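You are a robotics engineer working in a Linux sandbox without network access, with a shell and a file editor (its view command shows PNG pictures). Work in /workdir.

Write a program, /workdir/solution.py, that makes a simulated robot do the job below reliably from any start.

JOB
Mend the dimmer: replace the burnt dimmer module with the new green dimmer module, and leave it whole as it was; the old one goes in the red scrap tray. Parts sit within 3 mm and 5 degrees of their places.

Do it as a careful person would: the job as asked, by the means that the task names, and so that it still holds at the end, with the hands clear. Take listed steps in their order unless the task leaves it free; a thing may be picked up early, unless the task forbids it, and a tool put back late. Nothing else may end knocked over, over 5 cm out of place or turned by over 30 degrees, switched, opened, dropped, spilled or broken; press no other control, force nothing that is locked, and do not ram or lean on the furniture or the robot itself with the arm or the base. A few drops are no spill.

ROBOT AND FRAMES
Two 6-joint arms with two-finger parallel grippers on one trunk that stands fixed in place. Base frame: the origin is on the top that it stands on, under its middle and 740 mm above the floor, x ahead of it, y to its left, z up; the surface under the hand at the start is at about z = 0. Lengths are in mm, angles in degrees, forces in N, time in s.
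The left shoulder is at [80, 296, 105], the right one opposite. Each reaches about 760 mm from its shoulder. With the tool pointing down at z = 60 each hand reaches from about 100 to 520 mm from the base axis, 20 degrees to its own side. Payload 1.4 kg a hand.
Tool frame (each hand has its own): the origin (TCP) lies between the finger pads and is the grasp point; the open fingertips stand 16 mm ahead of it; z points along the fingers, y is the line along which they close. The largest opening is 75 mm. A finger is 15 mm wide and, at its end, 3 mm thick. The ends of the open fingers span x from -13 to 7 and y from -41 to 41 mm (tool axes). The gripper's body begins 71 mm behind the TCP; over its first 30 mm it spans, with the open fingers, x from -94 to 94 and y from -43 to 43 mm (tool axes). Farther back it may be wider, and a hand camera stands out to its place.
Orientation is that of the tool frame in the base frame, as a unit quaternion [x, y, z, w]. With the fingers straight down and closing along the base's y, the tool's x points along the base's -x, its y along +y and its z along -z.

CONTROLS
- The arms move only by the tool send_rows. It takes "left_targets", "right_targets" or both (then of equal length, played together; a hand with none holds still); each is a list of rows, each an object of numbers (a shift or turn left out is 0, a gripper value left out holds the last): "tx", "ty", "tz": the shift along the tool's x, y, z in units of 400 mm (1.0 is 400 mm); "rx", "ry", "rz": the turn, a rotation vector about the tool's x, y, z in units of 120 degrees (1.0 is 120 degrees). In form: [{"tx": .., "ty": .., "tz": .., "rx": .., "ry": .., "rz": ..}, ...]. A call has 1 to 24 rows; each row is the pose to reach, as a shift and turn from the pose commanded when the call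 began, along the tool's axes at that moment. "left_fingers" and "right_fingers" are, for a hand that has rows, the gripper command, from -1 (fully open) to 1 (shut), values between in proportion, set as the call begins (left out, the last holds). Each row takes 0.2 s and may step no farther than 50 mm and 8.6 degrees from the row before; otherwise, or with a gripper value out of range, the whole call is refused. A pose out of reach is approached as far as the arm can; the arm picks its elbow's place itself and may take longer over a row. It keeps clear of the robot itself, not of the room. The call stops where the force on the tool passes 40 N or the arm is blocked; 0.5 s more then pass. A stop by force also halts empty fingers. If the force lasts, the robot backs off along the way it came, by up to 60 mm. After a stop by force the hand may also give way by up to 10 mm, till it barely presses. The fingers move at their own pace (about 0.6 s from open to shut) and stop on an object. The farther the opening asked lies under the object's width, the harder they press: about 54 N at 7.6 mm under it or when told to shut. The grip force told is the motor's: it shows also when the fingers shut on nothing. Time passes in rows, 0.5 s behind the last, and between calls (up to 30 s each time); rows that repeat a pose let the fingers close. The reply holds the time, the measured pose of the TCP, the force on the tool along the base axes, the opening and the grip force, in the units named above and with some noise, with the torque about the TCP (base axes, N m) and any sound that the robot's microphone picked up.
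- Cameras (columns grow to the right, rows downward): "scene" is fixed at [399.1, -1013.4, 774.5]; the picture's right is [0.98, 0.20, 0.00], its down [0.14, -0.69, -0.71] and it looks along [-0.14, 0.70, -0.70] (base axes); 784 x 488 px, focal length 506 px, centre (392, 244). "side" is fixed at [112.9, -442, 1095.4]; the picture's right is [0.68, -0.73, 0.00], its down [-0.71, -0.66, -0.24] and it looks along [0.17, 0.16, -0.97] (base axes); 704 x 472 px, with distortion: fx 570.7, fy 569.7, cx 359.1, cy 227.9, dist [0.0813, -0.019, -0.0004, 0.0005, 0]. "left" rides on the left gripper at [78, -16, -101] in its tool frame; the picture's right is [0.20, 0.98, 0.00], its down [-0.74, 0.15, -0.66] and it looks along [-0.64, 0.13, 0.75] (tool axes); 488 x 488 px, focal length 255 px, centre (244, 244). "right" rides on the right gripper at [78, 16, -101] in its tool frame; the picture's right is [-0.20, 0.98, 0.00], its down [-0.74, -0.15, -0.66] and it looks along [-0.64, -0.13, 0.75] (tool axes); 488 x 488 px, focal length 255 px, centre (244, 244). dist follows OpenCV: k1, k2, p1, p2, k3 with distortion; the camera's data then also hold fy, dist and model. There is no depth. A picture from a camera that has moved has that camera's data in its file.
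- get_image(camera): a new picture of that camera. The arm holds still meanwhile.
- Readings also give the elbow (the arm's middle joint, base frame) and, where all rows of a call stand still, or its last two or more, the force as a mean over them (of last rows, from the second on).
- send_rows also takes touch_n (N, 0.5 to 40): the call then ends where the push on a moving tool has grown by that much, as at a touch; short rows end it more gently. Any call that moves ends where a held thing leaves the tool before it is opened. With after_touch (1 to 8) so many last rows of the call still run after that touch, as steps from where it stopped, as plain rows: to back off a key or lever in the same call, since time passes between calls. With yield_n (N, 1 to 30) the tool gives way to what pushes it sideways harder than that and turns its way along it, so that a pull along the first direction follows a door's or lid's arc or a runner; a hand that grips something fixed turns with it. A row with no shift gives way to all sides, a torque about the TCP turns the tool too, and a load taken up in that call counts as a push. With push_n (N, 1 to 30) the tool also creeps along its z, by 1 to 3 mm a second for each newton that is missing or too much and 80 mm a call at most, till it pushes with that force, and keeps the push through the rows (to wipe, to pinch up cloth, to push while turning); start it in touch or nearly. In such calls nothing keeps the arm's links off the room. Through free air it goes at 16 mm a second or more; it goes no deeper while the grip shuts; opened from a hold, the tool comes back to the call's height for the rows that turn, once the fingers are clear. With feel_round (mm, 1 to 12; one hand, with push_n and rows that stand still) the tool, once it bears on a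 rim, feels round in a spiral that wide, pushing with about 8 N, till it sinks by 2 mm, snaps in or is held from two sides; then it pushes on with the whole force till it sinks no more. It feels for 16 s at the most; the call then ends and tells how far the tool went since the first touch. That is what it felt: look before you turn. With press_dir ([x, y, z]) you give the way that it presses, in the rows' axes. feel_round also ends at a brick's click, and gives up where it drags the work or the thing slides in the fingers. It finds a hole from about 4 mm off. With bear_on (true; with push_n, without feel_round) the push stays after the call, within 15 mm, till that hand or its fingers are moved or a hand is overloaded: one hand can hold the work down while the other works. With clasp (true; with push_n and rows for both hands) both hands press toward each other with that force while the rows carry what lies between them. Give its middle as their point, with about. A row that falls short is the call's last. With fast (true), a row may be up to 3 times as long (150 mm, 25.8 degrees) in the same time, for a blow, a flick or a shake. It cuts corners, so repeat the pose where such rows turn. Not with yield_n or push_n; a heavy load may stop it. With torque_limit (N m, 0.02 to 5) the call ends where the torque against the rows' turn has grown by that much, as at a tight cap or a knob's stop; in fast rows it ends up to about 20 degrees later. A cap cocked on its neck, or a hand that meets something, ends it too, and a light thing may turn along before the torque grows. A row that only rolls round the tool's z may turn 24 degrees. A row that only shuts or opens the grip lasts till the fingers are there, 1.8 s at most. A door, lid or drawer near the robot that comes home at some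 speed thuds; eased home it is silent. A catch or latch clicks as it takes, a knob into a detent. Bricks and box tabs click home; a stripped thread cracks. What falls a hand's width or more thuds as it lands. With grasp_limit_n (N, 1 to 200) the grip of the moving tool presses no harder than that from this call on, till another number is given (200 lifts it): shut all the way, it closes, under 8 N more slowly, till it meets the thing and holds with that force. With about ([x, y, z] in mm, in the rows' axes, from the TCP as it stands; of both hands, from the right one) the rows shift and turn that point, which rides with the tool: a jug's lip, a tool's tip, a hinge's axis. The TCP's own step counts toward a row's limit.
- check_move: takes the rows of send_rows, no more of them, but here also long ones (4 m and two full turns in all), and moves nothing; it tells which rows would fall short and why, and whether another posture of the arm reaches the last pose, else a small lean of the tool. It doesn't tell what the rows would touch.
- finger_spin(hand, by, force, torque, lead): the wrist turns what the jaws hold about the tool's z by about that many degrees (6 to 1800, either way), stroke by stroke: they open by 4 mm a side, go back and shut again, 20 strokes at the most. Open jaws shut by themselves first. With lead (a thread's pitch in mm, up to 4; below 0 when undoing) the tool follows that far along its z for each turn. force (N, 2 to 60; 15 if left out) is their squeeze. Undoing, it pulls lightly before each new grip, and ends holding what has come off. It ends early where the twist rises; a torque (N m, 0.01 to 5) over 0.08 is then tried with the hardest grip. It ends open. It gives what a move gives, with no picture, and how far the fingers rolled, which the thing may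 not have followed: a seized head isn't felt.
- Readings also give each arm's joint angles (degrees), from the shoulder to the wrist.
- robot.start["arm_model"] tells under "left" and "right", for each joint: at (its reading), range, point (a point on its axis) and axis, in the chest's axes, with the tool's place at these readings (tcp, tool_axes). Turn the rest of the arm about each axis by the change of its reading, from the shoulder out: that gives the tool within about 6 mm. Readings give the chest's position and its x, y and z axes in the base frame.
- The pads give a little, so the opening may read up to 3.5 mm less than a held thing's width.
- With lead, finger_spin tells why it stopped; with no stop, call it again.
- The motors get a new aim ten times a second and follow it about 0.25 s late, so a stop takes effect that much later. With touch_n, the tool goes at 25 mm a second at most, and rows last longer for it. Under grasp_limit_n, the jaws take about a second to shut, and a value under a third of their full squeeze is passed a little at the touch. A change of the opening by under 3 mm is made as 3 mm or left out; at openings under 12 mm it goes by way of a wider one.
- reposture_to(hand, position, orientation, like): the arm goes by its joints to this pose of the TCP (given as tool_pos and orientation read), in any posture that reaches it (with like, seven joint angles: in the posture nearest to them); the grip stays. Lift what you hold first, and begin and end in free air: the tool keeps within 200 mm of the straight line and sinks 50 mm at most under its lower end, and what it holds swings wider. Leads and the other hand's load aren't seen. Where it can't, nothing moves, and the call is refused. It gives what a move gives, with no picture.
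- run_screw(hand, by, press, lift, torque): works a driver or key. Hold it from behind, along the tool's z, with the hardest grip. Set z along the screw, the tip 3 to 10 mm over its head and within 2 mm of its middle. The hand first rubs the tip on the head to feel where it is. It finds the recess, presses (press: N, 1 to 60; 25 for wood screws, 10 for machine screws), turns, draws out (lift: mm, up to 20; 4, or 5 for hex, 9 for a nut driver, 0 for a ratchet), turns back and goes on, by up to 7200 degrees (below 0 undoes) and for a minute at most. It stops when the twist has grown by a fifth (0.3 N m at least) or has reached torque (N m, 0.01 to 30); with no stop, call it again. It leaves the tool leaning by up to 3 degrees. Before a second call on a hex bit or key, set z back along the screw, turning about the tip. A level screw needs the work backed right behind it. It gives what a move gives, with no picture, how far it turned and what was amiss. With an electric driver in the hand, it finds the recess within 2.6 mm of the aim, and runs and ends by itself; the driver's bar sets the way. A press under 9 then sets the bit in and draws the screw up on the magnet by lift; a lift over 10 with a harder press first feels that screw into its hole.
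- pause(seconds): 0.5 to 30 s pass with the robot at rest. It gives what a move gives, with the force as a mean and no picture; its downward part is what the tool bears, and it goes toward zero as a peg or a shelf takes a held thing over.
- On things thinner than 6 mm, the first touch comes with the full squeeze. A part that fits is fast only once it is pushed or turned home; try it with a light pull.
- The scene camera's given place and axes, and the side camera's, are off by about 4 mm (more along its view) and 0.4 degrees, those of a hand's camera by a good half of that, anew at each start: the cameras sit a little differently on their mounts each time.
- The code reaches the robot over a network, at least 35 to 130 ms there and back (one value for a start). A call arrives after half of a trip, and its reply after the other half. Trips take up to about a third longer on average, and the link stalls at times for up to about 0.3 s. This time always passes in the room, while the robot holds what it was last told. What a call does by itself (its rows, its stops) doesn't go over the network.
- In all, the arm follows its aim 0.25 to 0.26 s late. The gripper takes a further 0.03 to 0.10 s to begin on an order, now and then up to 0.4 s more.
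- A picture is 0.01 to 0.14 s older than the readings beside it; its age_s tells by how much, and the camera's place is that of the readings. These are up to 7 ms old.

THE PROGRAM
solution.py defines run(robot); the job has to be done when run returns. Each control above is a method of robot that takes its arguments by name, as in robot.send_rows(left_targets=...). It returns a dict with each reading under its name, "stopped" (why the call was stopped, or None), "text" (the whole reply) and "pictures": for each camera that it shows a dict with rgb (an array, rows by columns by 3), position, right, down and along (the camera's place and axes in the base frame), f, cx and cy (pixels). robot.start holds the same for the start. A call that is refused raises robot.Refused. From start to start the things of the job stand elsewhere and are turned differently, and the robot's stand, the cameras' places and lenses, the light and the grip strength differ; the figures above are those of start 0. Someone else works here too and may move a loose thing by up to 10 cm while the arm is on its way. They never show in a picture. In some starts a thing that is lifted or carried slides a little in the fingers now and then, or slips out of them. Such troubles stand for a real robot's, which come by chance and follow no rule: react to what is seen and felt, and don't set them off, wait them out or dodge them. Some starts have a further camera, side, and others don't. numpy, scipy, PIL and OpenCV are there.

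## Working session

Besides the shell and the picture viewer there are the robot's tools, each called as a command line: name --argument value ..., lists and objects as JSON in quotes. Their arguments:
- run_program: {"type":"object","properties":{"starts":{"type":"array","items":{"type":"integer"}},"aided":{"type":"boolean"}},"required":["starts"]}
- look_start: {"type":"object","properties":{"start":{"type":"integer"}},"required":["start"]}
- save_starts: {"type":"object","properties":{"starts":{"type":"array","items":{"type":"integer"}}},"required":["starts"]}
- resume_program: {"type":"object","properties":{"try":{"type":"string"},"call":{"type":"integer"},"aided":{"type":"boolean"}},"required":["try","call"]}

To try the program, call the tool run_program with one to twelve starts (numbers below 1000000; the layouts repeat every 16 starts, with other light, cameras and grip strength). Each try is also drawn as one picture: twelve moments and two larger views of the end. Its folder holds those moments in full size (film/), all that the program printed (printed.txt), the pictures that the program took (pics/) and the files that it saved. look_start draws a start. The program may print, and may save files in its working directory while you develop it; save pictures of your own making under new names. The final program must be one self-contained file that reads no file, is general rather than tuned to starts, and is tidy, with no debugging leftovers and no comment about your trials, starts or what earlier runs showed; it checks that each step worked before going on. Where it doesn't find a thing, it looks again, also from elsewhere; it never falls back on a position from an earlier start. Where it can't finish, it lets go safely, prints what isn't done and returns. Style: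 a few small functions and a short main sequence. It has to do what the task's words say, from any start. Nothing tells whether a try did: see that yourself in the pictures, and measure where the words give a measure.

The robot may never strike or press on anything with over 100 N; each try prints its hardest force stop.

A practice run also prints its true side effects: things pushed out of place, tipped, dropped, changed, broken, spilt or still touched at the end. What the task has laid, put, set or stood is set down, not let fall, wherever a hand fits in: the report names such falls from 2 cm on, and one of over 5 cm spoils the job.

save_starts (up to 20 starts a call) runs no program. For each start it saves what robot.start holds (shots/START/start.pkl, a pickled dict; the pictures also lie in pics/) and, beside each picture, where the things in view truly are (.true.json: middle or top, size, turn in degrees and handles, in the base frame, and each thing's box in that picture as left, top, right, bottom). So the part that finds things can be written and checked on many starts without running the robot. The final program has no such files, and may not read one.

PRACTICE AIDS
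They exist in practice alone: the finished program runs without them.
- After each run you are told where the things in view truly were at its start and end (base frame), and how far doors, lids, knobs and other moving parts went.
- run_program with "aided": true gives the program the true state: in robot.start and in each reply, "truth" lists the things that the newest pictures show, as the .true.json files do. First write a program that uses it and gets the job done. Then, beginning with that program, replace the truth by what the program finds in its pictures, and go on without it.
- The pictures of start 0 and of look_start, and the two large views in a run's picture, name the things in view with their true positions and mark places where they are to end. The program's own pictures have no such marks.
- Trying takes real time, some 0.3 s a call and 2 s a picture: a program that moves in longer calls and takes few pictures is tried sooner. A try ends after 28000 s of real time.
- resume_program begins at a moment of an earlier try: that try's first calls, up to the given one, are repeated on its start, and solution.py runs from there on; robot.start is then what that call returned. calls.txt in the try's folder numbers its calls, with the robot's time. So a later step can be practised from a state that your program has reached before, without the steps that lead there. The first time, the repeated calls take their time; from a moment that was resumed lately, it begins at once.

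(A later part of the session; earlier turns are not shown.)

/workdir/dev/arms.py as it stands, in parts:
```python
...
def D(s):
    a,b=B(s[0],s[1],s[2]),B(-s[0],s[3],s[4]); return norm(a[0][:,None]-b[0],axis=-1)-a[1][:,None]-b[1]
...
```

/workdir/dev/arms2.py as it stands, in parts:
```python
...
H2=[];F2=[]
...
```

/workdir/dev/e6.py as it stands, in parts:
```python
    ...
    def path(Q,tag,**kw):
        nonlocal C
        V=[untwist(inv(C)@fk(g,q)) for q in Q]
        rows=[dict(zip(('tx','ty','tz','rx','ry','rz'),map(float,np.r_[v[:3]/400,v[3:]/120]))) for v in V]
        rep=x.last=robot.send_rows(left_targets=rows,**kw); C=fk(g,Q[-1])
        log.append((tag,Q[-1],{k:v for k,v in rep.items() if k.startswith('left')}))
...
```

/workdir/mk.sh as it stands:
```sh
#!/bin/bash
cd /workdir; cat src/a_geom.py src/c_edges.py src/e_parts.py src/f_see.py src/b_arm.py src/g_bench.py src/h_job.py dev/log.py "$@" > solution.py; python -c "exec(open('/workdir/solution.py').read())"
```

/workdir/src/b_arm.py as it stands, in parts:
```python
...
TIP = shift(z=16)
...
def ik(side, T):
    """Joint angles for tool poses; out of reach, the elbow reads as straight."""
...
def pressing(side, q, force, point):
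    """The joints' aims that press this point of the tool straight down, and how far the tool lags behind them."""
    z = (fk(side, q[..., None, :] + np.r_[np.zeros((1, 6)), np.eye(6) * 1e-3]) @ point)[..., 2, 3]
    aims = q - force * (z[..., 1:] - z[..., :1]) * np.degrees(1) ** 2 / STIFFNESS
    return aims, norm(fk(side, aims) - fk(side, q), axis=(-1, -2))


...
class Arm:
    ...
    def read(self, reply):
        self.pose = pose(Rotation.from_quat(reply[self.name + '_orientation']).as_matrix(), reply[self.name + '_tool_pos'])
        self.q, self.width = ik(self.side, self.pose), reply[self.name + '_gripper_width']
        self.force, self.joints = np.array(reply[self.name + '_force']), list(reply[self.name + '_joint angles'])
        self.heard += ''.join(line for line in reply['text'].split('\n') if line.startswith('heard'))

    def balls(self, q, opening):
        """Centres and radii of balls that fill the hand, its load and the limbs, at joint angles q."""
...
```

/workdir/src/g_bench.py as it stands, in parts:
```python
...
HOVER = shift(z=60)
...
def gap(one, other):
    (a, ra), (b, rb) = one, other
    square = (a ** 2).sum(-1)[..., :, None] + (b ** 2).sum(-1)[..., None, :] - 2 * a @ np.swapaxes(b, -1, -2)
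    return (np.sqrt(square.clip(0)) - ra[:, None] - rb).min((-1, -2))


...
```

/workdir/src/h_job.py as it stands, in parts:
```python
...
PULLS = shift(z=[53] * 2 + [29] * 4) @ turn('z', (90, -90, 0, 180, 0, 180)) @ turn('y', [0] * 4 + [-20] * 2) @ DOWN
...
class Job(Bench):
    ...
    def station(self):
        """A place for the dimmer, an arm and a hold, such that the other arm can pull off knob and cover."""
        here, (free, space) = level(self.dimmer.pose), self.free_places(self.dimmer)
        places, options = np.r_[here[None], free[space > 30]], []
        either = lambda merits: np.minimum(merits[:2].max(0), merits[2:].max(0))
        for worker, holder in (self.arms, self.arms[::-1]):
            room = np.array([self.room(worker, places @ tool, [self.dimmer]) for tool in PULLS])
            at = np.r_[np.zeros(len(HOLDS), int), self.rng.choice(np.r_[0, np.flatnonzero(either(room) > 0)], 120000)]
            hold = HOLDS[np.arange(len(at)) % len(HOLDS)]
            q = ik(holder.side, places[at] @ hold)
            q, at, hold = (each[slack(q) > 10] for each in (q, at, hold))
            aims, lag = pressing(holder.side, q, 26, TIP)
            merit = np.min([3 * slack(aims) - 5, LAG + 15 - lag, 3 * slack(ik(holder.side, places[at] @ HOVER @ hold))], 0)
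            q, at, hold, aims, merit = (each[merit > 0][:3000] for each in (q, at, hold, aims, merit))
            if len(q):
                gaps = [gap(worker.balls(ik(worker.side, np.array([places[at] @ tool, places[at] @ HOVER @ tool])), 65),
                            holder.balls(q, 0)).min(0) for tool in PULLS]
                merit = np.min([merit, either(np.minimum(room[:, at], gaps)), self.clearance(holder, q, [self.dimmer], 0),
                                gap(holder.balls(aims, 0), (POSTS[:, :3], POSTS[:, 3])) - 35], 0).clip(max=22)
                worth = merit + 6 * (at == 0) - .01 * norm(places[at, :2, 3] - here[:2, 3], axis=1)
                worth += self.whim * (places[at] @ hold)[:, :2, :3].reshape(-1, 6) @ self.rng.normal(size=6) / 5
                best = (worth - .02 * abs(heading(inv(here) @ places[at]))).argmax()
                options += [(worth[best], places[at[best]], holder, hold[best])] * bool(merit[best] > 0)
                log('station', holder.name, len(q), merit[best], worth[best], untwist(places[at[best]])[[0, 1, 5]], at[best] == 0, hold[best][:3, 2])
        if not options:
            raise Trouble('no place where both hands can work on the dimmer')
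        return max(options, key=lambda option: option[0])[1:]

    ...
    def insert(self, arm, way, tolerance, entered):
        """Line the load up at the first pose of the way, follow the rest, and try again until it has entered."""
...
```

```bash
cd /workdir; cat > dev/arms3.py <<'E'
import sys; sys.path.insert(0,'dev')
from arms2 import *
aims,lag=pressing(-1,oq,26,TIP); print(oq,aims,lag)
for nm,o in (('q',oq),('aim',aims)):
    h=np.array([D((s[0],s[1],s[2],o,0)).min() for s in H2]); f=np.array([D((s[0],s[1],s[2],o,0)).min() for s in F2])
    print(nm,'hit',np.sort(h),'\n   free',np.sort(f))
    print([np.unravel_index(D((s[0],s[1],s[2],o,0)).argmin(),(36,36)) for s in H2][:8])
E
python dev/arms3.py; cat runs/046_start107/log.txt | head -40; ls runs/045_start107 runs/043_start107 | grep state
```

```text
[ 50.  29. 100.  42.  40.  -9.] [ 50.  35. 104.  41.  24. -13.] 93.89509337064821
q hit [-23. -20. -17. -17. -15. -14. -13. -11.  -9.  -8.  -8.  -8.  -7.  -6.  -3.  -1.   0.   1.   2.   6.   7.   8.  10.  11.  12.  12.  12.  14.  16.  17.  18.  20.  22.  23.  23.  28.  30.] 
   free [-13. -12. -11.  -7.  -6.  -4.  -1.   0.   0.   0.   3.   5.   6.   6.   7.   7.   7.   7.   8.   9.  10.  11.  11.  12.  13.  13.  13.  15.  15.  17.  17.  18.  19.  21.  22.  23.  25.  25.  25.
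  26.  27.  27.  28.  28.  28.  28.  29.  29.  30.  30.  31.  32.  32.  35.  36.  36.  37.  37.  39.  40.  42.  43.  43.  43.  46.  47.  48.  49.]
[(np.int64(35), np.int64(31)), (np.int64(35), np.int64(31)), (np.int64(35), np.int64(31)), (np.int64(35), np.int64(31)), (np.int64(35), np.int64(31)), (np.int64(35), np.int64(31)), (np.int64(35), np.int64(31)), (np.int64(35), np.int64(31))]
aim hit [-26. -24. -20. -19. -17. -15. -14. -11.  -9.  -9.  -7.  -5.  -3.  -3.  -2.  -2.  -1.  -1.   4.   5.   5.   6.  10.  11.  11.  12.  14.  15.  17.  18.  19.  19.  24.  24.  26.  29.  34.] 
   free [-12. -12. -10.  -9.  -6.  -6.  -2.  -1.  -1.   2.   2.   4.   4.   5.   8.   8.   8.   8.  11.  11.  12.  13.  14.  14.  16.  16.  18.  18.  19.  19.  19.  22.  22.  22.  23.  23.  23.  23.  26.
  26.  26.  27.  28.  28.  29.  31.  31.  31.  31.  32.  34.  35.  35.  35.  37.  39.  40.  41.  41.  42.  43.  45.  46.  48.  48.  48.  49.  52.]
[(np.int64(35), np.int64(30)), (np.int64(35), np.int64(30)), (np.int64(35), np.int64(30)), (np.int64(35), np.int64(30)), (np.int64(35), np.int64(30)), (np.int64(35), np.int64(31)), (np.int64(35), np.int64(31)), (np.int64(35), np.int64(31))]
[-72.34   0.95 106.86  72.59  -0.33  45.82] [ 49.82  28.82 100.13  41.88  40.33  -8.82] [ 49.71  35.11 104.18  40.8   23.75 -12.89]
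dz 20
    [('46.0', 11), ('38.0', 16), ('29.0', 22), ('21.0', 28), ('-', 36), ('-', 43), ('-', 49)]
    [('42.0', -8), ('33.0', -1), ('25.0', 6), ('18.0', 14), ('10.0', 20), ('-', 25), ('-', 31)]
    [('46.0', -23), ('39.0', -14), ('32.0', -8), ('26.0', -3), ('21.0', 2), ('-', 9), ('-', 17)]
dz 0
    [('40.0', 12), ('32.0', 17), ('21.0', 23), ('6.0', 30), ('-', 37), ('-', 42), ('-', 47)]
    [('36.0', -6), ('26.0', 0), ('16.0', 8), ('6.0', 12), ('-', 17), ('-', 22), ('-', 28)]
    [('42.0', -20), ('33.0', -17), ('25.0', -13), ('18.0', -8), ('-', -1), ('-', 6), ('-', 13)]
dz -20
    [('41.0', 18), ('29.0', 23), ('-', 28), ('-', 35), ('-', 39), ('-', 43), ('-', 48)]
    [('39.0', 1), ('30.0', 7), ('16.0', 10), ('-', 13), ('-', 18), ('-', 23), ('-', 29)]
    [('44.0', -17), ('36.0', -15), ('26.0', -11), ('-', -6), ('-', 0), ('-', 7), ('-', 13)]
dz -40
    [('-', 27), ('-', 30), ('-', 30), ('-', 32), ('-', 36), ('-', 40), ('-', 46)]
    [('44.0', 12), ('-', 11), ('-', 12), ('-', 15), ('-', 19), ('-', 25), ('-', 28)]
    [('50.0', -9), ('37.0', -7), ('-', -4), ('-', 0), ('-', 5), ('-', 7), ('-', 11)]
dz -55
    [('-', 27), ('-', 26), ('-', 27), ('-', 29), ('-', 32), ('-', 37), ('-', 43)]
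    [('-', 8), ('-', 6), ('-', 7), ('-', 10), ('-', 15), ('-', 21), ('-', 25)]
    [('-', -11), ('-', -13), ('-', -12), ('-', -7), ('-', 0), ('-', 3), ('-', 7)]
state104.txt
state132.txt
state160.txt
state188.txt
state2.txt
state48.txt
state76.txt
state8.txt
```

```bash
cd /workdir; python dev/dry.py | grep -E "==|station|HIT|trouble|not done" > /tmp/a0.txt; sed -i 's/holder.balls(q, 0)).min(0) for tool in PULLS\]/holder.balls(q, 0)).min(0) - 18 for tool in PULLS]/' src/h_job.py; ./mk.sh; python dev/dry.py | grep -E "==|station|HIT|trouble|not done" > /tmp/a1.txt; cut -c1-95 /tmp/a0.txt | paste - <(cut -c1-95 /tmp/a1.txt) | column -t -s$'\t'
```

```text
bash: column: command not found
```

```bash
cd /workdir; cut -c1-100 /tmp/a0.txt; echo; cut -c1-100 /tmp/a1.txt
```

```text
== layout 0
    station right 3000 8.65 2.63 [300.  30. -60.] False [-0.5   0.18 -0.85]
    station left 3000 22.0 17.71 [ 240. -180. -120.] False [ 0.64  0.   -0.77]
== layout 1
    station right 3000 18.37 17.54 [ 300.  150. -120.] False [-0.49  0.41 -0.77]
    station left 3000 15.94 14.64 [ 180.   60. -120.] False [ 0.64  0.   -0.77]
== layout 2
   HIT right [455.  65. -30.] ['survey', 'rest', 'back_off', 'run'] [ 402.4  -246.48  124.7 ]
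   HIT right [464.  65.  -4.] ['survey', 'rest', 'back_off', 'run'] [ 398.13 -270.68  141.91]
    station right 3000 22.0 21.27 [270. 180. -60.] False [-0.64  0.   -0.77]
    station left 3000 22.0 19.37 [ 210.    0. -120.] False [ 0.64  0.   -0.77]
== layout 3
    station right 3000 6.19 4.22 [270. -90. -90.] False [-0.53  0.   -0.85]
    station left 3000 17.44 15.8 [ 240. -120. -120.] False [ 0.6   0.22 -0.77]
== layout 4
    station right 3000 21.64 21.19 [300. 150. -60.] False [-0.6   0.22 -0.77]
    station left 3000 8.31 6.73 [150.  90. -90.] False [ 0.49 -0.41 -0.77]
== layout 5
    station right 3000 21.64 18.21 [240.   0. -60.] False [-0.6   0.22 -0.77]
    station left 3000 21.64 18.22 [ 270.    0. -120.] False [ 0.6   0.22 -0.77]
== layout 6
    station right 3000 22.0 20.45 [210. -60. -60.] False [-0.64  0.   -0.77]
    station left 3000 22.0 20.69 [270. -90. -90.] False [ 0.64  0.   -0.77]
== layout 7
    station right 3000 21.64 19.26 [300. 120. -60.] False [-0.6   0.22 -0.77]
    station left 3000 22.0 28.0 [ 248. -112. -104.] True [ 0.64  0.   -0.77]
== layout 8
    station right 3000 6.01 1.92 [240. 180. -90.] False [-0.53  0.   -0.85]
    station left 3000 22.0 20.96 [ 240. -180. -120.] False [ 0.64  0.   -0.77]
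== layout 9
    station right 3000 21.14 27.14 [207. -42. -50.] True [-0.6   0.22 -0.77]
    station left 3000 22.0 21.36 [270. -30. -90.] False [ 0.64  0.   -0.77]
== layout 10
    station right 3000 22.0 20.32 [270.  30. -60.] False [-0.64  0.   -0.77]
    station left 3000 21.64 19.72 [ 240.   30. -120.] False [ 0.6   0.22 -0.77]
== layout 11
   HIT left [456.  56. -14.] ['survey', 'rest', 'back_off', 'run'] [282.72 320.68 128.2 ]
    station right 3000 15.73 11.84 [180.  90. -30.] False [-0.6   0.22 -0.77]
    station left 3000 14.5 11.39 [ 150.  -30. -120.] False [ 0.6  -0.22 -0.77]
== layout 12
    station right 3000 21.64 19.49 [240. 120. -30.] False [-0.6   0.22 -0.77]
    station left 3000 18.29 24.29 [313. -82. -32.] True [ 0.5   0.18 -0.85]
== layout 13
    station right 3000 22.0 20.32 [330. 120. -60.] False [-0.64  0.   -0.77]
    station left 3000 22.0 19.09 [300.   0.  60.] False [-0.64 -0.   -0.77]
== layout 14
    station right 3000 22.0 19.71 [240.   0. -90.] False [-0.64  0.   -0.77]
    station left 3000 22.0 19.04 [ 150.  -60. -120.] False [ 0.64  0.   -0.77]
== layout 15
    station right 3000 21.64 19.22 [330.  60. -60.] False [-0.6   0.22 -0.77]
    station left 3000 21.21 20.79 [ 360. -150.  -30.] False [ 0.6   0.22 -0.77]

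== layout 0
    station right 3000 3.64 -3.04 [270.  90. -60.] False [-0.6   0.22 -0.77]
    station left 3000 7.62 3.49 [ 360. -150.  -30.] False [ 0.6   0.22 -0.77]
== layout 1
    station right 3000 5.12 4.29 [ 300.  150. -120.] False [-0.49  0.41 -0.77]
    station left 3000 6.14 3.59 [300. -60. -90.] False [ 0.64  0.   -0.77]
== layout 2
   HIT right [455.  65. -30.] ['survey', 'rest', 'back_off', 'run'] [ 402.4  -246.48  124.7 ]
   HIT right [464.  65.  -4.] ['survey', 'rest', 'back_off', 'run'] [ 398.13 -270.68  141.91]
    station right 3000 6.14 5.96 [270. 240. -60.] False [-0.64  0.   -0.77]
    station left 3000 6.14 3.62 [ 270.    0. -120.] False [ 0.64  0.   -0.77]
== layout 3
    station right 3000 5.09 3.13 [270. -90. -90.] False [-0.64  0.   -0.77]
    station left 3000 6.14 4.8 [ 240. -150.  -90.] False [ 0.64  0.   -0.77]
== layout 4
    station right 3000 7.62 6.76 [ 360.  180. -150.] False [-0.6   0.22 -0.77]
    station left 3000 2.18 0.76 [ 150.  120. -120.] False [ 0.64  0.   -0.77]
== layout 5
    station right 3000 8.01 3.94 [330.  60.  30.] False [ 0.6  -0.22 -0.77]
    station left 3000 6.14 3.82 [ 330. -120.   90.] False [-0.64 -0.   -0.77]
== layout 6
    station right 3000 6.14 4.9 [240. -90. -90.] False [-0.64  0.   -0.77]
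    station left 3000 6.14 12.14 [ 229. -214. -121.] True [ 0.64  0.   -0.77]
== layout 7
    station right 3000 6.14 5.29 [270. -30. -90.] False [-0.64  0.   -0.77]
    station left 3000 6.14 12.14 [ 248. -112. -104.] True [ 0.64  0.   -0.77]
== layout 8
    station right 3000 0.73 -1.47 [300.   0. -90.] False [-0.64  0.   -0.77]
    station left 3000 8.01 7.57 [ 360. -180.  -30.] False [ 0.6   0.22 -0.77]
== layout 9
    station right 3000 3.64 9.64 [207. -42. -50.] True [-0.6   0.22 -0.77]
    station left 3000 6.14 5.79 [240. -30. -90.] False [ 0.64  0.   -0.77]
== layout 10
    station right 3000 7.62 6.09 [ 330.   60. -150.] False [-0.6   0.22 -0.77]
    station left 3000 7.73 7.02 [330. -90. 150.] False [-0.6  -0.22 -0.77]
== layout 11
   HIT left [456.  56. -14.] ['survey', 'rest', 'back_off', 'run'] [282.72 320.68 128.2 ]
    station right 3000 3.64 0.0 [180.  60. -60.] False [-0.6   0.22 -0.77]
    station left 3000 5.94 3.03 [ 180.  -30. -120.] False [ 0.64  0.   -0.77]
== layout 12
    station right 3000 8.01 6.58 [ 330.   60. -150.] False [-0.6   0.22 -0.77]
    station left 3000 7.62 13.62 [313. -82. -32.] True [ 0.6   0.22 -0.77]
== layout 13
    station right 3000 6.14 5.16 [300. 210. -60.] False [-0.64  0.   -0.77]
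    station left 3000 6.14 3.23 [300.   0.  60.] False [-0.64 -0.   -0.77]
== layout 14
    station right 3000 8.01 6.47 [ 330.  120. -150.] False [-0.6   0.22 -0.77]
    station left 3000 6.14 4.67 [270.  90. -90.] False [ 0.64  0.   -0.77]
== layout 15
    station right 3000 6.14 4.01 [330.  30.  90.] False [ 0.64 -0.   -0.77]
    station left 3000 8.01 7.58 [ 360. -150.  -30.] False [ 0.6   0.22 -0.77]
```

```bash
cd /workdir; python - <<'E'
p='src/h_job.py'; s=open(p).read()
old=s[s.index("                gaps = [gap(worker.balls(ik(worker.side, np.array([places[at] @ tool"):s.index("                merit = np.min([merit, either(")]
new='''                centres, radii = holder.balls(q, 0)
                gaps = [gap(worker.balls(ik(worker.side, np.array([places[at] @ tool, places[at] @ HOVER @ tool])), 65),
                            (centres, radii + 22 * (radii > 34))).min(0) for tool in PULLS]
'''
s=s.replace(old,new); open(p,'w').write(s)
E
./mk.sh; python dev/dry.py | grep -E "==|station|HIT|trouble|not done" > /tmp/a1.txt; cut -c1-100 /tmp/a1.txt
```

```text
== layout 0
    station right 3000 8.65 2.63 [300.  30. -60.] False [-0.5   0.18 -0.85]
    station left 3000 22.0 17.71 [ 240. -180. -120.] False [ 0.64  0.   -0.77]
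== layout 1
    station right 3000 15.94 15.3 [210. 120. 120.] False [ 0.64 -0.   -0.77]
    station left 3000 14.94 14.0 [210.  90. -90.] False [ 0.6  -0.22 -0.77]
== layout 2
   HIT right [455.  65. -30.] ['survey', 'rest', 'back_off', 'run'] [ 402.4  -246.48  124.7 ]
   HIT right [464.  65.  -4.] ['survey', 'rest', 'back_off', 'run'] [ 398.13 -270.68  141.91]
    station right 3000 22.0 21.27 [270. 180. -60.] False [-0.64  0.   -0.77]
    station left 3000 21.64 19.01 [210.   0.  60.] False [-0.6  -0.22 -0.77]
== layout 3
    station right 3000 6.19 4.22 [270. -90. -90.] False [-0.53  0.   -0.85]
    station left 3000 15.74 14.7 [ 240. -180. -120.] False [ 0.6   0.22 -0.77]
== layout 4
    station right 3000 21.64 21.19 [300. 150. -60.] False [-0.6   0.22 -0.77]
    station left 3000 8.31 6.73 [150.  90. -90.] False [ 0.49 -0.41 -0.77]
== layout 5
    station right 3000 21.64 18.21 [240.   0. -60.] False [-0.6   0.22 -0.77]
    station left 3000 21.64 18.22 [ 270.    0. -120.] False [ 0.6   0.22 -0.77]
== layout 6
    station right 3000 22.0 18.88 [300.  90. -90.] False [-0.64  0.   -0.77]
    station left 3000 21.64 20.04 [ 330.  -90. -120.] False [ 0.6   0.22 -0.77]
== layout 7
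    station right 3000 21.64 19.26 [300. 120. -60.] False [-0.6   0.22 -0.77]
    station left 3000 21.26 27.26 [ 248. -112. -104.] True [ 0.64  0.   -0.77]
== layout 8
    station right 3000 0.73 -1.47 [300.   0. -90.] False [-0.6  -0.22 -0.77]
    station left 3000 22.0 20.96 [ 240. -180. -120.] False [ 0.64  0.   -0.77]
== layout 9
    station right 3000 16.81 22.81 [207. -42. -50.] True [-0.6   0.22 -0.77]
    station left 3000 22.0 21.68 [ 180.  -60. -120.] False [ 0.64  0.   -0.77]
== layout 10
    station right 3000 21.64 20.18 [300.  30. -60.] False [-0.6   0.22 -0.77]
    station left 3000 21.64 19.72 [ 240.   30. -120.] False [ 0.6   0.22 -0.77]
== layout 11
   HIT left [456.  56. -14.] ['survey', 'rest', 'back_off', 'run'] [282.72 320.68 128.2 ]
    station right 3000 15.73 11.84 [180.  90. 120.] False [ 0.6  -0.22 -0.77]
    station left 3000 13.0 9.88 [ 150.  -30. -120.] False [ 0.6  -0.22 -0.77]
== layout 12
    station right 3000 20.33 19.2 [300.  30. -90.] False [-0.64  0.   -0.77]
    station left 3000 18.03 24.03 [313. -82. -32.] True [ 0.6   0.22 -0.77]
== layout 13
    station right 3000 22.0 20.32 [330. 120. -60.] False [-0.64  0.   -0.77]
    station left 3000 21.64 18.81 [240.  30.  60.] False [-0.6  -0.22 -0.77]
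== layout 14
    station right 3000 22.0 20.62 [210.  90. 120.] False [ 0.64 -0.   -0.77]
    station left 3000 21.72 18.76 [ 150.  -60. -120.] False [ 0.64  0.   -0.77]
== layout 15
    station right 3000 21.64 19.22 [330.  60. -60.] False [-0.6   0.22 -0.77]
    station left 3000 21.26 19.69 [ 240. -150. -150.] False [ 0.6   0.22 -0.77]
```

```bash
cd /workdir; cat /tmp/mt.py; ./mk.sh /tmp/mt.py
```

```text
MAX_TROUBLES = 6
```

run_program --starts '[107,100,101,27,20,19]' --aided true

```text
start 107: the program ran to its end; ended at 418 s after 203 calls; force stops 1, the hardest at 40 N; side effects: none; picture: runs/048_start107/film.png
truly, at the start (base frame, mm): dimmer base middle [372.0, -249.0, 6.0], turned -109.0 degrees; green dimmer module middle [484.0, -344.0, 20.0], turned 158.0 degrees; dimmer cover middle [372.0, -249.0, 21.0], turned -109.0 degrees; dimmer knob middle [372.0, -249.0, 43.0], turned -109.0 degrees; red scrap tray top [278.0, -85.0, 4.0], turned 33.0 degrees; masking tape middle [288.0, 416.0, 13.0], turned 39.0 degrees; scrap tray middle [278.0, -85.0, 15.0], turned 33.0 degrees; leaflet middle [506.0, 69.0, 133.0], turned -43.0 degrees; bench bin middle [175.0, 557.0, 30.0], turned -47.0 degrees
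truly, at the end (base frame, mm): dimmer base middle [150.0, 93.0, 6.0], turned -32.0 degrees; green dimmer module middle [484.0, -344.0, 20.0], turned 158.0 degrees; dimmer cover middle [181.0, 212.0, 13.0], turned -92.0 degrees; dimmer knob middle [236.0, 329.0, 9.0], turned 27.0 degrees; burnt dimmer module middle [274.0, -85.0, 24.0], turned -148.0 degrees; red scrap tray top [277.0, -84.0, 4.0], turned 33.0 degrees; scrap tray middle [277.0, -84.0, 15.0], turned 33.0 degrees; masking tape middle [288.0, 416.0, 13.0], turned 39.0 degrees; leaflet middle [506.0, 69.0, 133.0], turned -43.0 degrees; bench bin middle [175.0, 557.0, 30.0], turned -47.0 degrees
stopped early
L74 take the cover off | trouble: the cover did not come off
L149 put the burnt module in the tray | trouble: the left arm cannot reach there
L152 put the burnt module in the tray | trouble: the left arm cannot reach there
L155 put the burnt module in the tray | trouble: the left arm cannot reach there
L168 put the burnt module in the tray | trouble: the burnt module is not where it was seen
L180 put the burnt module in the tray | trouble: the burnt module is not where it was seen
calls 203 clock 418.1

start 100: the program ran to its end; ended at 413 s after 219 calls; force stops 0; side effects: none; picture: runs/048_start100/film.png
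truly, at the start (base frame, mm): dimmer base middle [275.0, 187.0, 6.0], turned -143.0 degrees; green dimmer module middle [247.0, 48.0, 20.0], turned -112.0 degrees; dimmer cover middle [275.0, 187.0, 21.0], turned -143.0 degrees; dimmer knob middle [275.0, 187.0, 43.0], turned -143.0 degrees; red scrap tray top [697.0, 162.0, 4.0], turned -178.0 degrees; leaflet middle [539.0, -136.0, 133.0], turned -173.0 degrees; scrap tray middle [697.0, 162.0, 15.0], turned -178.0 degrees; masking tape middle [740.0, -348.0, 13.0], turned -96.0 degrees; leaflet middle [420.0, -703.0, 133.0], turned 0.0 degrees; marker pen middle [100.0, -592.0, 9.0], turned 84.0 degrees
truly, at the end (base frame, mm): dimmer base middle [269.0, 185.0, 6.0], turned -142.0 degrees; green dimmer module middle [269.0, 185.0, 24.0], turned 38.0 degrees; dimmer cover middle [269.0, 185.0, 21.0], turned -142.0 degrees; dimmer knob middle [269.0, 185.0, 43.0], turned -142.0 degrees; burnt dimmer module middle [707.0, 162.0, 24.0], turned 154.0 degrees; red scrap tray top [697.0, 162.0, 4.0], turned -178.0 degrees; leaflet middle [539.0, -136.0, 133.0], turned -173.0 degrees; marker pen middle [100.0, -592.0, 9.0], turned 84.0 degrees; leaflet middle [420.0, -703.0, 133.0], turned 0.0 degrees; bench bin middle [-80.0, -368.0, 30.0], turned -178.0 degrees
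calls 219 clock 412.8

start 101: the program ran to its end; ended at 532 s after 265 calls; force stops 0; side effects: none; picture: runs/048_start101/film.png
truly, at the start (base frame, mm): dimmer base middle [264.0, -342.0, 6.0], turned -26.0 degrees; green dimmer module middle [351.0, -526.0, 20.0], turned -93.0 degrees; dimmer cover middle [264.0, -342.0, 21.0], turned -26.0 degrees; dimmer knob middle [264.0, -342.0, 43.0], turned -26.0 degrees; red scrap tray top [182.0, -141.0, 4.0], turned -46.0 degrees; leaflet middle [578.0, -161.0, 133.0], turned -82.0 degrees; scrap tray middle [182.0, -141.0, 15.0], turned -46.0 degrees; masking tape middle [698.0, 190.0, 13.0], turned -6.0 degrees; bench bin middle [718.0, 370.0, 30.0], turned -92.0 degrees
truly, at the end (base frame, mm): dimmer base middle [263.0, -341.0, 6.0], turned -26.0 degrees; green dimmer module middle [263.0, -341.0, 24.0], turned 154.0 degrees; dimmer cover middle [263.0, -341.0, 21.0], turned -26.0 degrees; dimmer knob middle [263.0, -341.0, 43.0], turned -25.0 degrees; burnt dimmer module middle [180.0, -143.0, 24.0], turned -46.0 degrees; red scrap tray top [182.0, -141.0, 4.0], turned -46.0 degrees
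calls 265 clock 532.0

start 27: the program ran to its end; ended at 619 s after 325 calls; force stops 0; side effects: dim cover on the floor; picture: runs/048_start27/film.png
truly, at the start (base frame, mm): dimmer base middle [372.0, -249.0, 6.0], turned -109.0 degrees; green dimmer module middle [484.0, -344.0, 20.0], turned 158.0 degrees; dimmer cover middle [372.0, -249.0, 21.0], turned -109.0 degrees; dimmer knob middle [372.0, -249.0, 43.0], turned -109.0 degrees; red scrap tray top [278.0, -85.0, 4.0], turned 33.0 degrees; masking tape middle [288.0, 416.0, 13.0], turned 39.0 degrees; scrap tray middle [278.0, -85.0, 15.0], turned 33.0 degrees; bench bin middle [175.0, 557.0, 30.0], turned -47.0 degrees; leaflet middle [506.0, 69.0, 133.0], turned -43.0 degrees
truly, at the end (base frame, mm): dimmer base middle [157.0, -47.0, 6.0], turned 61.0 degrees; green dimmer module middle [157.0, -47.0, 24.0], turned -119.0 degrees; dimmer cover middle [-205.0, 242.0, -727.0], turned -91.0 degrees; dimmer knob middle [237.0, -244.0, 9.0], turned 64.0 degrees; burnt dimmer module middle [286.0, -86.0, 24.0], turned -59.0 degrees; red scrap tray top [278.0, -85.0, 4.0], turned 33.0 degrees; scrap tray middle [278.0, -85.0, 15.0], turned 33.0 degrees; masking tape middle [288.0, 416.0, 13.0], turned 39.0 degrees; bench bin middle [175.0, 557.0, 30.0], turned -47.0 degrees; leaflet middle [506.0, 69.0, 133.0], turned -43.0 degrees
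stopped early
L28 take the knob off | trouble: the right arm was stopped: stopped in row 6 (right hand): the held thing left the tool; the commanded pose is now the mea
L175 fit the cover | trouble: the dimmer is not where it was expected
L210 fit the cover | trouble: no arm can bring the cover to its place
L248 fit the cover | trouble: the cover is not where it was expected
L294 fit the cover | trouble: the cover is not where it was expected
L333 fit the cover | trouble: the cover is not where it was expected
calls 325 clock 619.2

start 20: the program ran to its end; ended at 471 s after 234 calls; force stops 0; side effects: none; picture: runs/048_start20/film.png
truly, at the start (base frame, mm): dimmer base middle [275.0, 187.0, 6.0], turned -143.0 degrees; green dimmer module middle [247.0, 48.0, 20.0], turned -112.0 degrees; dimmer cover middle [275.0, 187.0, 21.0], turned -143.0 degrees; dimmer knob middle [275.0, 187.0, 43.0], turned -143.0 degrees; red scrap tray top [697.0, 162.0, 4.0], turned -178.0 degrees; leaflet middle [539.0, -136.0, 133.0], turned -173.0 degrees; scrap tray middle [697.0, 162.0, 15.0], turned -178.0 degrees; masking tape middle [740.0, -348.0, 13.0], turned -96.0 degrees
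truly, at the end (base frame, mm): dimmer base middle [299.0, 181.0, 6.0], turned -91.0 degrees; green dimmer module middle [183.0, -64.0, 20.0], turned -60.0 degrees; dimmer cover middle [418.0, 333.0, 13.0], turned -91.0 degrees; dimmer knob middle [414.0, 207.0, 9.0], turned -91.0 degrees; burnt dimmer module middle [674.0, 164.0, 24.0], turned -26.0 degrees; red scrap tray top [697.0, 162.0, 4.0], turned -178.0 degrees; leaflet middle [539.0, -136.0, 133.0], turned -173.0 degrees; bench bin middle [-80.0, -368.0, 30.0], turned -178.0 degrees
stopped early
L108 put the burnt module in the tray | trouble: the burnt module is not in the tray
L121 put the burnt module in the tray | trouble: the burnt module is not where it was expected
L155 put the burnt module in the tray | trouble: the burnt module is not where it was expected
L191 put the burnt module in the tray | trouble: the burnt module is not where it was expected
L224 put the burnt module in the tray | trouble: the burnt module is not where it was seen
L253 put the burnt module in the tray | trouble: the burnt module is not where it was expected
calls 234 clock 470.6

start 19: the program ran to its end; ended at 433 s after 224 calls; force stops 0; side effects: none; picture: runs/048_start19/film.png
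truly, at the start (base frame, mm): dimmer base middle [238.0, -284.0, 6.0], turned -100.0 degrees; green dimmer module middle [374.0, -162.0, 20.0], turned -115.0 degrees; dimmer cover middle [238.0, -284.0, 21.0], turned -100.0 degrees; dimmer knob middle [238.0, -284.0, 43.0], turned -100.0 degrees; red scrap tray top [153.0, 42.0, 4.0], turned -13.0 degrees; masking tape middle [359.0, 345.0, 13.0], turned 39.0 degrees; leaflet middle [570.0, -40.0, 133.0], turned -41.0 degrees; bench bin middle [246.0, 486.0, 30.0], turned -47.0 degrees; scrap tray middle [153.0, 42.0, 15.0], turned -13.0 degrees
truly, at the end (base frame, mm): dimmer base middle [238.0, -284.0, 6.0], turned -99.0 degrees; green dimmer module middle [239.0, -284.0, 24.0], turned -99.0 degrees; dimmer cover middle [238.0, -284.0, 21.0], turned -99.0 degrees; dimmer knob middle [238.0, -284.0, 43.0], turned -99.0 degrees; burnt dimmer module middle [155.0, 42.0, 24.0], turned -43.0 degrees; red scrap tray top [153.0, 42.0, 4.0], turned -13.0 degrees; masking tape middle [359.0, 345.0, 13.0], turned 39.0 degrees; bench bin middle [246.0, 486.0, 30.0], turned -47.0 degrees; scrap tray middle [153.0, 42.0, 15.0], turned -13.0 degrees
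calls 224 clock 433.3
```

```bash
cd /workdir; cat dev/show.sh; grep -v "true:" runs/048_start107/log.txt | cut -c1-190 | sed -n 1,150p
```

```text
#!/bin/bash
# show.sh RUN FROM TO
sed -n "${2:-1},${3:-9999}p" /workdir/runs/$1/log.txt | sed 's/burnt module/old/; s/green module/new/; s/  */ /g' | cut -c1-${4:-170}
STEP find the things  call 2 t 1.6
  travel left spread 20 least 17.9 ends 19.58 high 0.0 
  travel right spread 20 least 29.63 ends 29.63 high 0.0 
survey leaflet 0.87 [506.    70.79   0.     0.     0.   -42.16] 
survey scrap tray 0.88 [ 279.39  -86.37    0.     -0.     -0.   -147.73] 
survey dimmer 0.86 [ 382.18 -251.72    0.     -0.     -0.   -110.69] 
survey new module 0.79 [ 481.52 -342.36    0.      0.      0.    158.96] 
STEP take the knob off  call 8 t 12.7
choose dimmer [(48, 'right'), (60, 'right'), (53, 'right'), (48, 'right'), (35, 'right')] 
  travel right spread 20 least 20.0 ends 20.0 high 0.0 
  spot dimmer 0.99 [ 377.62 -242.26    0.86    4.98   -2.2  -110.83] [p0]
station right 3000 15.73 11.87 [180.  90. -60.] False [-0.6   0.22 -0.77] 
station left 3000 13.0 9.89 [ 150.  -30. -120.] False [ 0.6  -0.22 -0.77] 
choose dimmer [(-7, 'right'), (60, 'right'), (53, 'right'), (48, 'right'), (-5, 'right')] 
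  travel right spread 20 least 15.72 ends 16.11 high 0.0 
  spot dimmer 0.98 [ 376.62 -241.73    1.78    4.88   -2.15 -110.93] [p1]
  offset 0.97 [  0.51  -1.45  51.1  179.64   0.1   -0.16] [ 0.4 -0.4  0.6] [p2]
    miss [-0.52 -1.43 -1.91  0.36  0.1   0.06] 
take dimmer right 58.2 [-1.42  1.34  0.48 -0.45 -0.56 -0.33] 
  held dimmer 0.91 [ 2.66 -0.47 28.42] [0.95 0.48 0.06 0.09 0.87 0.12] 
  travel right spread 0 least 23.47 ends 27.87 high 9.24 
  lower [ 0.79  0.67 12.49] [-0.6  0.8  5. ] 
  travel right spread 20 least 14.8 ends 14.8 high 0.0 
  travel right spread 20 least -2.01 ends -2.01 high 0.0 
  spot dimmer 0.92 [192.36  87.85  17.     4.57   0.59 -59.72] [p3]
  travel right spread 20 least -1.28 ends -1.28 high 0.0 
  offset 0.9 [  69.68   -3.22   41.72  109.11 -110.11  -50.69] [ 0.4 -0.3  1.2] [p4]
    miss [ 0.13 -0.04 -0.77 -0.08 -0.23 -0.59] 
  spot dimmer 0.86 [178.12  78.19   5.56   2.19   0.88 -58.71] [p5]
hold [-2.29  1.04  1.31 -0.1   0.52  0.36] [ 1.2  1.2 28.1] 
choose knob [(56, 'left'), (53, 'left'), (33, 'left'), (34, 'left'), (-87, 'left'), (-84, 'left')] 
  travel left spread 20 least 26.77 ends 29.47 high 0.0 
  spot dimmer 0.97 [196.23  67.49   2.34  -0.51   0.45 -56.5 ] [p6]
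  travel left spread 20 least 35.22 ends 35.22 high 0.0 
  offset 0.95 [  -1.28    0.33   75.17  126.44 -127.63   -0.7 ] [0.2 0.1 1.5] [p7]
    miss [ 0.32 -1.27 -1.84  0.56  0.07 -0.54] 
take knob left 31.0 [-0.16  0.21  1.07  0.01 -0.19  0.7 ] 
  pull 8 [-1.   1.   0.5] [-1.4  0.4 -9.5] [ 1.7  1.  28.8]  
  pull 16 [-0.3  1.1  2.1] [ -1.4  -1.4 -15.3] [ 0.1  2.1 28.8]  
  pull 24 [0.8 0.4 4.8] [ -0.5  -2.7 -17. ] [ 1.7  1.5 27.8]  
      !! 55 send_rows ['heard: pop'] stopped in row 2 (right hand): the force on the tool passed its limit at 40 N (the readings are from after the stop); the commanded pose is now the measu
  stop [-0.4 -0.1  0.6] [  0.22   6.88   5.64  12.02 -17.68  -5.11] 
  pull 32 [ 2.1 -1.4 10. ] [0.6 0.6 1. ] [-0.4 -0.1  0.6] heard: pop 
  held knob 1.0 [ 1.77  0.27 17.51] [-0.29 -1.55  0.42  0.1   0.3  -0.  ] 
park knob 132.38 [240. 330.   0.   0.   0.  30.] 
  travel left spread 20 least -25.0 ends -25.0 high 113.21 
  lower [-0.3  -0.8   4.29] [0.6 0.3 1. ] 
  lower [-0.7  -0.9   1.89] [-1.   0.6  5.4] 
STEP take the cover off  call 65 t 133.9
choose cover [(-76, 'left'), (6, 'left'), (28, 'left'), (-64, 'left')] 
  travel left spread 20 least 3.53 ends 3.53 high 0.0 
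  spot dimmer 0.99 [191.56  70.29   2.71  -2.32   0.36 -56.77] [p8]
  offset 0.96 [  2.78  -0.54  47.13   0.07 146.63   0.  ] [0.9 0.4 1.9] [p9]
    miss [-7.59  0.54 -2.03 -0.01 -1.63 -0.05] 
  offset 0.96 [  7.63   0.23  52.73  -0.1  144.8    0.11] [0.  0.5 2. ] [p10]
    miss [-0.46 -0.23 -0.    0.1   0.2   0.05] 
take cover left 58.2 [ 0.   -0.4   0.25  0.39  0.2   0.01] 
  pull 8 [-4.4  6.1  2.4] [-0.3 -0.9 -2.8] [ 0.7 -0.8  0.9]  
  pull 16 [-6.5  9.8  6.1] [-1.  -0.1 -4.3] [-0.2 -0.4  1.6]  
  pull 24 [-5.3  8.5 16.6] [-0.6  0.  -3.5] [ 0.1 -1.3  1.1]  
  pull 32 [-4.3  7.3 25.2] [-0.2 -0.3 -3.4] [0.6 0.1 0.9]  
  pull 40 [-4.6  7.3 33.6] [-0.1 -0.1 -2.6] [-0.7 -0.8  0.3]  
trouble: the cover did not come off
    at call 82
station right 3000 16.18 15.7 [150.  90. -30.] False [-0.6   0.22 -0.77] 
station left 3000 15.64 14.54 [ 150.  -30. -120.] False [ 0.64  0.   -0.77] 
choose dimmer [(63, 'left'), (56, 'left'), (15, 'left'), (-50, 'left'), (60, 'right'), (53, 'right'), (48, 'right'), (-61, 'right')] 
  travel right spread 20 least 27.51 ends 27.51 high 0.0 
  travel left spread 20 least 28.66 ends 28.66 high 0.0 
  spot dimmer 0.93 [186.36  83.48   2.89  -0.5    0.36 -57.05] [p11]
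  offset 0.97 [  -6.97    0.09   49.12   -0.68 -178.51    0.36] [ 0.9 -0.7  1.1] [p12]
    miss [-6.87 -0.05 -4.06 -0.23 -1.48 -0.43] 
  offset 0.99 [ -0.58  -0.01  53.24  -0.19 179.84   0.56] [0.3 0.1 1. ] [p13]
    miss [-0.58  0.    0.24  0.35  0.15  0.12] 
take dimmer left 58.2 [-0.73  1.75  0.29 -0.12  0.07 -0.29] 
  held dimmer 0.99 [-0.21  0.15 28.77] [ 0.91  0.15 -0.06 -0.19 -0.55  0.22] 
  travel left spread 20 least 23.8 ends 23.8 high 0.0 
  lower [-1.94  0.81  3.93] [ 0.6 -0.6  1.1] 
  lower [-1.84  0.51  3.53] [-0.3  0.2  6. ] 
  travel left spread 12 least 26.96 ends 29.63 high 0.0 
  travel right spread 20 least 28.77 ends 28.77 high 0.0 
  travel right spread 20 least 10.42 ends 10.42 high 0.0 
  spot dimmer 0.95 [144.75 112.13   8.59   4.27  -1.01 -33.46] [p14]
  travel right spread 20 least 6.93 ends 7.13 high 0.0 
  offset 0.97 [  74.35  -13.52   21.86   91.42 -121.95  -40.65] [-0.3  0.5  1.8] [p15]
    miss [ -8.33  17.76 -12.2   -2.8   -2.74  -2.2 ] 
  offset 0.87 [  70.96   -4.65   41.49   92.68 -120.42  -46.56] [0.4 0.6 0.1] [p16]
    miss [-0.91  1.28  0.14 -0.1  -0.01  0.17] 
  spot dimmer 0.89 [134.22 102.66  -0.57   2.06  -0.13 -32.65] [p17]
hold [-0.69 -0.92  0.38  0.18 -0.57  2.12] [ 2.3  3.9 33.2] 
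choose cover [(-32, 'left'), (43, 'left'), (-1, 'left'), (-101, 'left')] 
  travel left spread 12 least 25.25 ends 28.72 high 0.0 
  spot dimmer 1.0 [147.84  90.11   2.8   -1.13   0.55 -30.24] [p18]
  travel left spread 20 least 30.0 ends 30.0 high 0.0 
  offset 0.95 [  2.81   3.37  48.07   0.16 161.16   0.92] [ 0.1 -0.3  0.9] [p19]
    miss [-6.51 -3.31 -3.02  0.61 -1.17 -0.22] 
  offset 0.93 [  9.6    0.46  53.93  -0.13 159.94   0.09] [-0.4  0.1  1.5] [p20]
    miss [ 1.82 -0.46  0.33  0.08  0.06  0.08] 
take cover left 58.1 [ 0.67 -0.68  1.14  0.22  0.18  0.13] 
      !! 140 send_rows ['heard: pop'] None
  pull 8 [-1.3  1.9  7.1] [-0.4  0.  -2.1] [ 2.1  2.9 33.6] heard: pop 
  held cover 0.92 [13.65  0.17 15.46] [ 0.16  0.17  0.52 -0.39 -0.15  0.02] 
park cover 113.51 [180. 210.   0.  -0.  -0. -90.] 
  travel left spread 6 least 14.1 ends 14.1 high 12.23 
  lower [-1.62  1.05  3.24] [0.8 0.3 4.5] 
  lower [-1.72  0.85  2.94] [1.1 1.5 9.4] 
STEP put the burnt module in the tray  call 149 t 306.9
choose burnt module [(63, 'left'), (56, 'left'), (51, 'left'), (19, 'left'), (60, 'right'), (60, 'right'), (16, 'right'), (53, 'right'), (48, 'right'), (35, 'right')] 
  travel right spread 20 least 25.84 ends 25.84 high 0.0 
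  travel left spread 12 least 24.73 ends 25.75 high 0.0 
  spot dimmer 0.99 [147.71  89.98   2.49  -0.99   0.35 -30.66] [p21]
  offset 0.99 [  -5.43    2.     52.92   -0.53 -178.64   -0.63] [0.2 0.  1. ] [p22]
    miss [-5.37 -1.95 -3.22  0.4  -1.36 -0.34] 
  offset 0.99 [  0.17   0.84  55.66  -0.26 179.88  -0.31] [-0.5  0.2  0.9] [p23]
    miss [ 0.18 -0.84 -0.33 -0.2   0.12  0.16] 
take burnt module left 37.3 [-0.43  1.22  0.96 -0.23 -0.18  0.29] 
  held burnt module 0.96 [ 0.95  0.06 27.07] [-0.44  0.07 -0.03 -0.29  0.77  0.37] 
  travel left spread 20 least 28.71 ends 28.71 high 16.06 
  held burnt module 0.95 [ 1.09  0.07 26.96] [-0.15  0.01  0.1   0.02  0.26  0.  ] 
  spot scrap tray 0.95 [ 278.    -86.97   -0.52   -3.17    2.88 -145.65] [p24]
  travel left spread 20 least 18.93 ends 18.93 high 10.12 
  lower [-0.07 -0.57  5.26] [ 0.8 -3.1  3.1] 
trouble: the left arm cannot reach there
    at call 179
trouble: the left arm cannot reach there
    at call 181
trouble: the left arm cannot reach there
    at call 182
choose burnt module [(73, 'left'), (78, 'left'), (69, 'left'), (32, 'left'), (42, 'left'), (-11, 'left'), (90, 'right'), (66, 'right'), (61, 'right'), (42, 'right')] 
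  travel left spread 12 least 27.4 ends 29.08 high 0.0 
  travel right spread 20 least 28.82 ends 28.82 high 0.0 
  spot burnt module 0.85 [ 278.4   -68.06    2.55    0.39   -0.49 -150.36] [p25]
  travel right spread 20 least 28.88 ends 28.88 high 0.0 
  offset 0.56 [   7.32    6.43   42.8  -176.65   -0.23   -4.15] [0.6 0.3 0.8] [p26]
  spot burnt module 0.59 [ 275.5   -68.73    2.24    1.09    0.94 -150.48] [p27]
trouble: the burnt module is not where it was seen
    at call 194
choose burnt module [(78, 'left'), (62, 'left'), (61, 'left'), (89, 'left'), (34, 'left'), (47, 'left'), (-47, 'left'), (75, 'right'), (91, 'right'), (53, 'right'), (52, 'right')] 
  travel right spread 20 least 37.35 ends 37.35 high 0.0 
  spot burnt module 0.87 [ 271.81  -62.45   10.33    1.74    1.25 -150.72] [p28]
  travel right spread 20 least 29.7 ends 29.7 high 0.0 
  offset 0.71 [   6.97    5.     41.62 -174.76   -1.35   26.56] [-0.2  0.7  1.2] [p29]
  spot burnt module 0.73 [ 269.13  -63.26   10.5     2.64    3.05 -150.68] [p30]
trouble: the burnt module is not where it was seen
    at call 203
```

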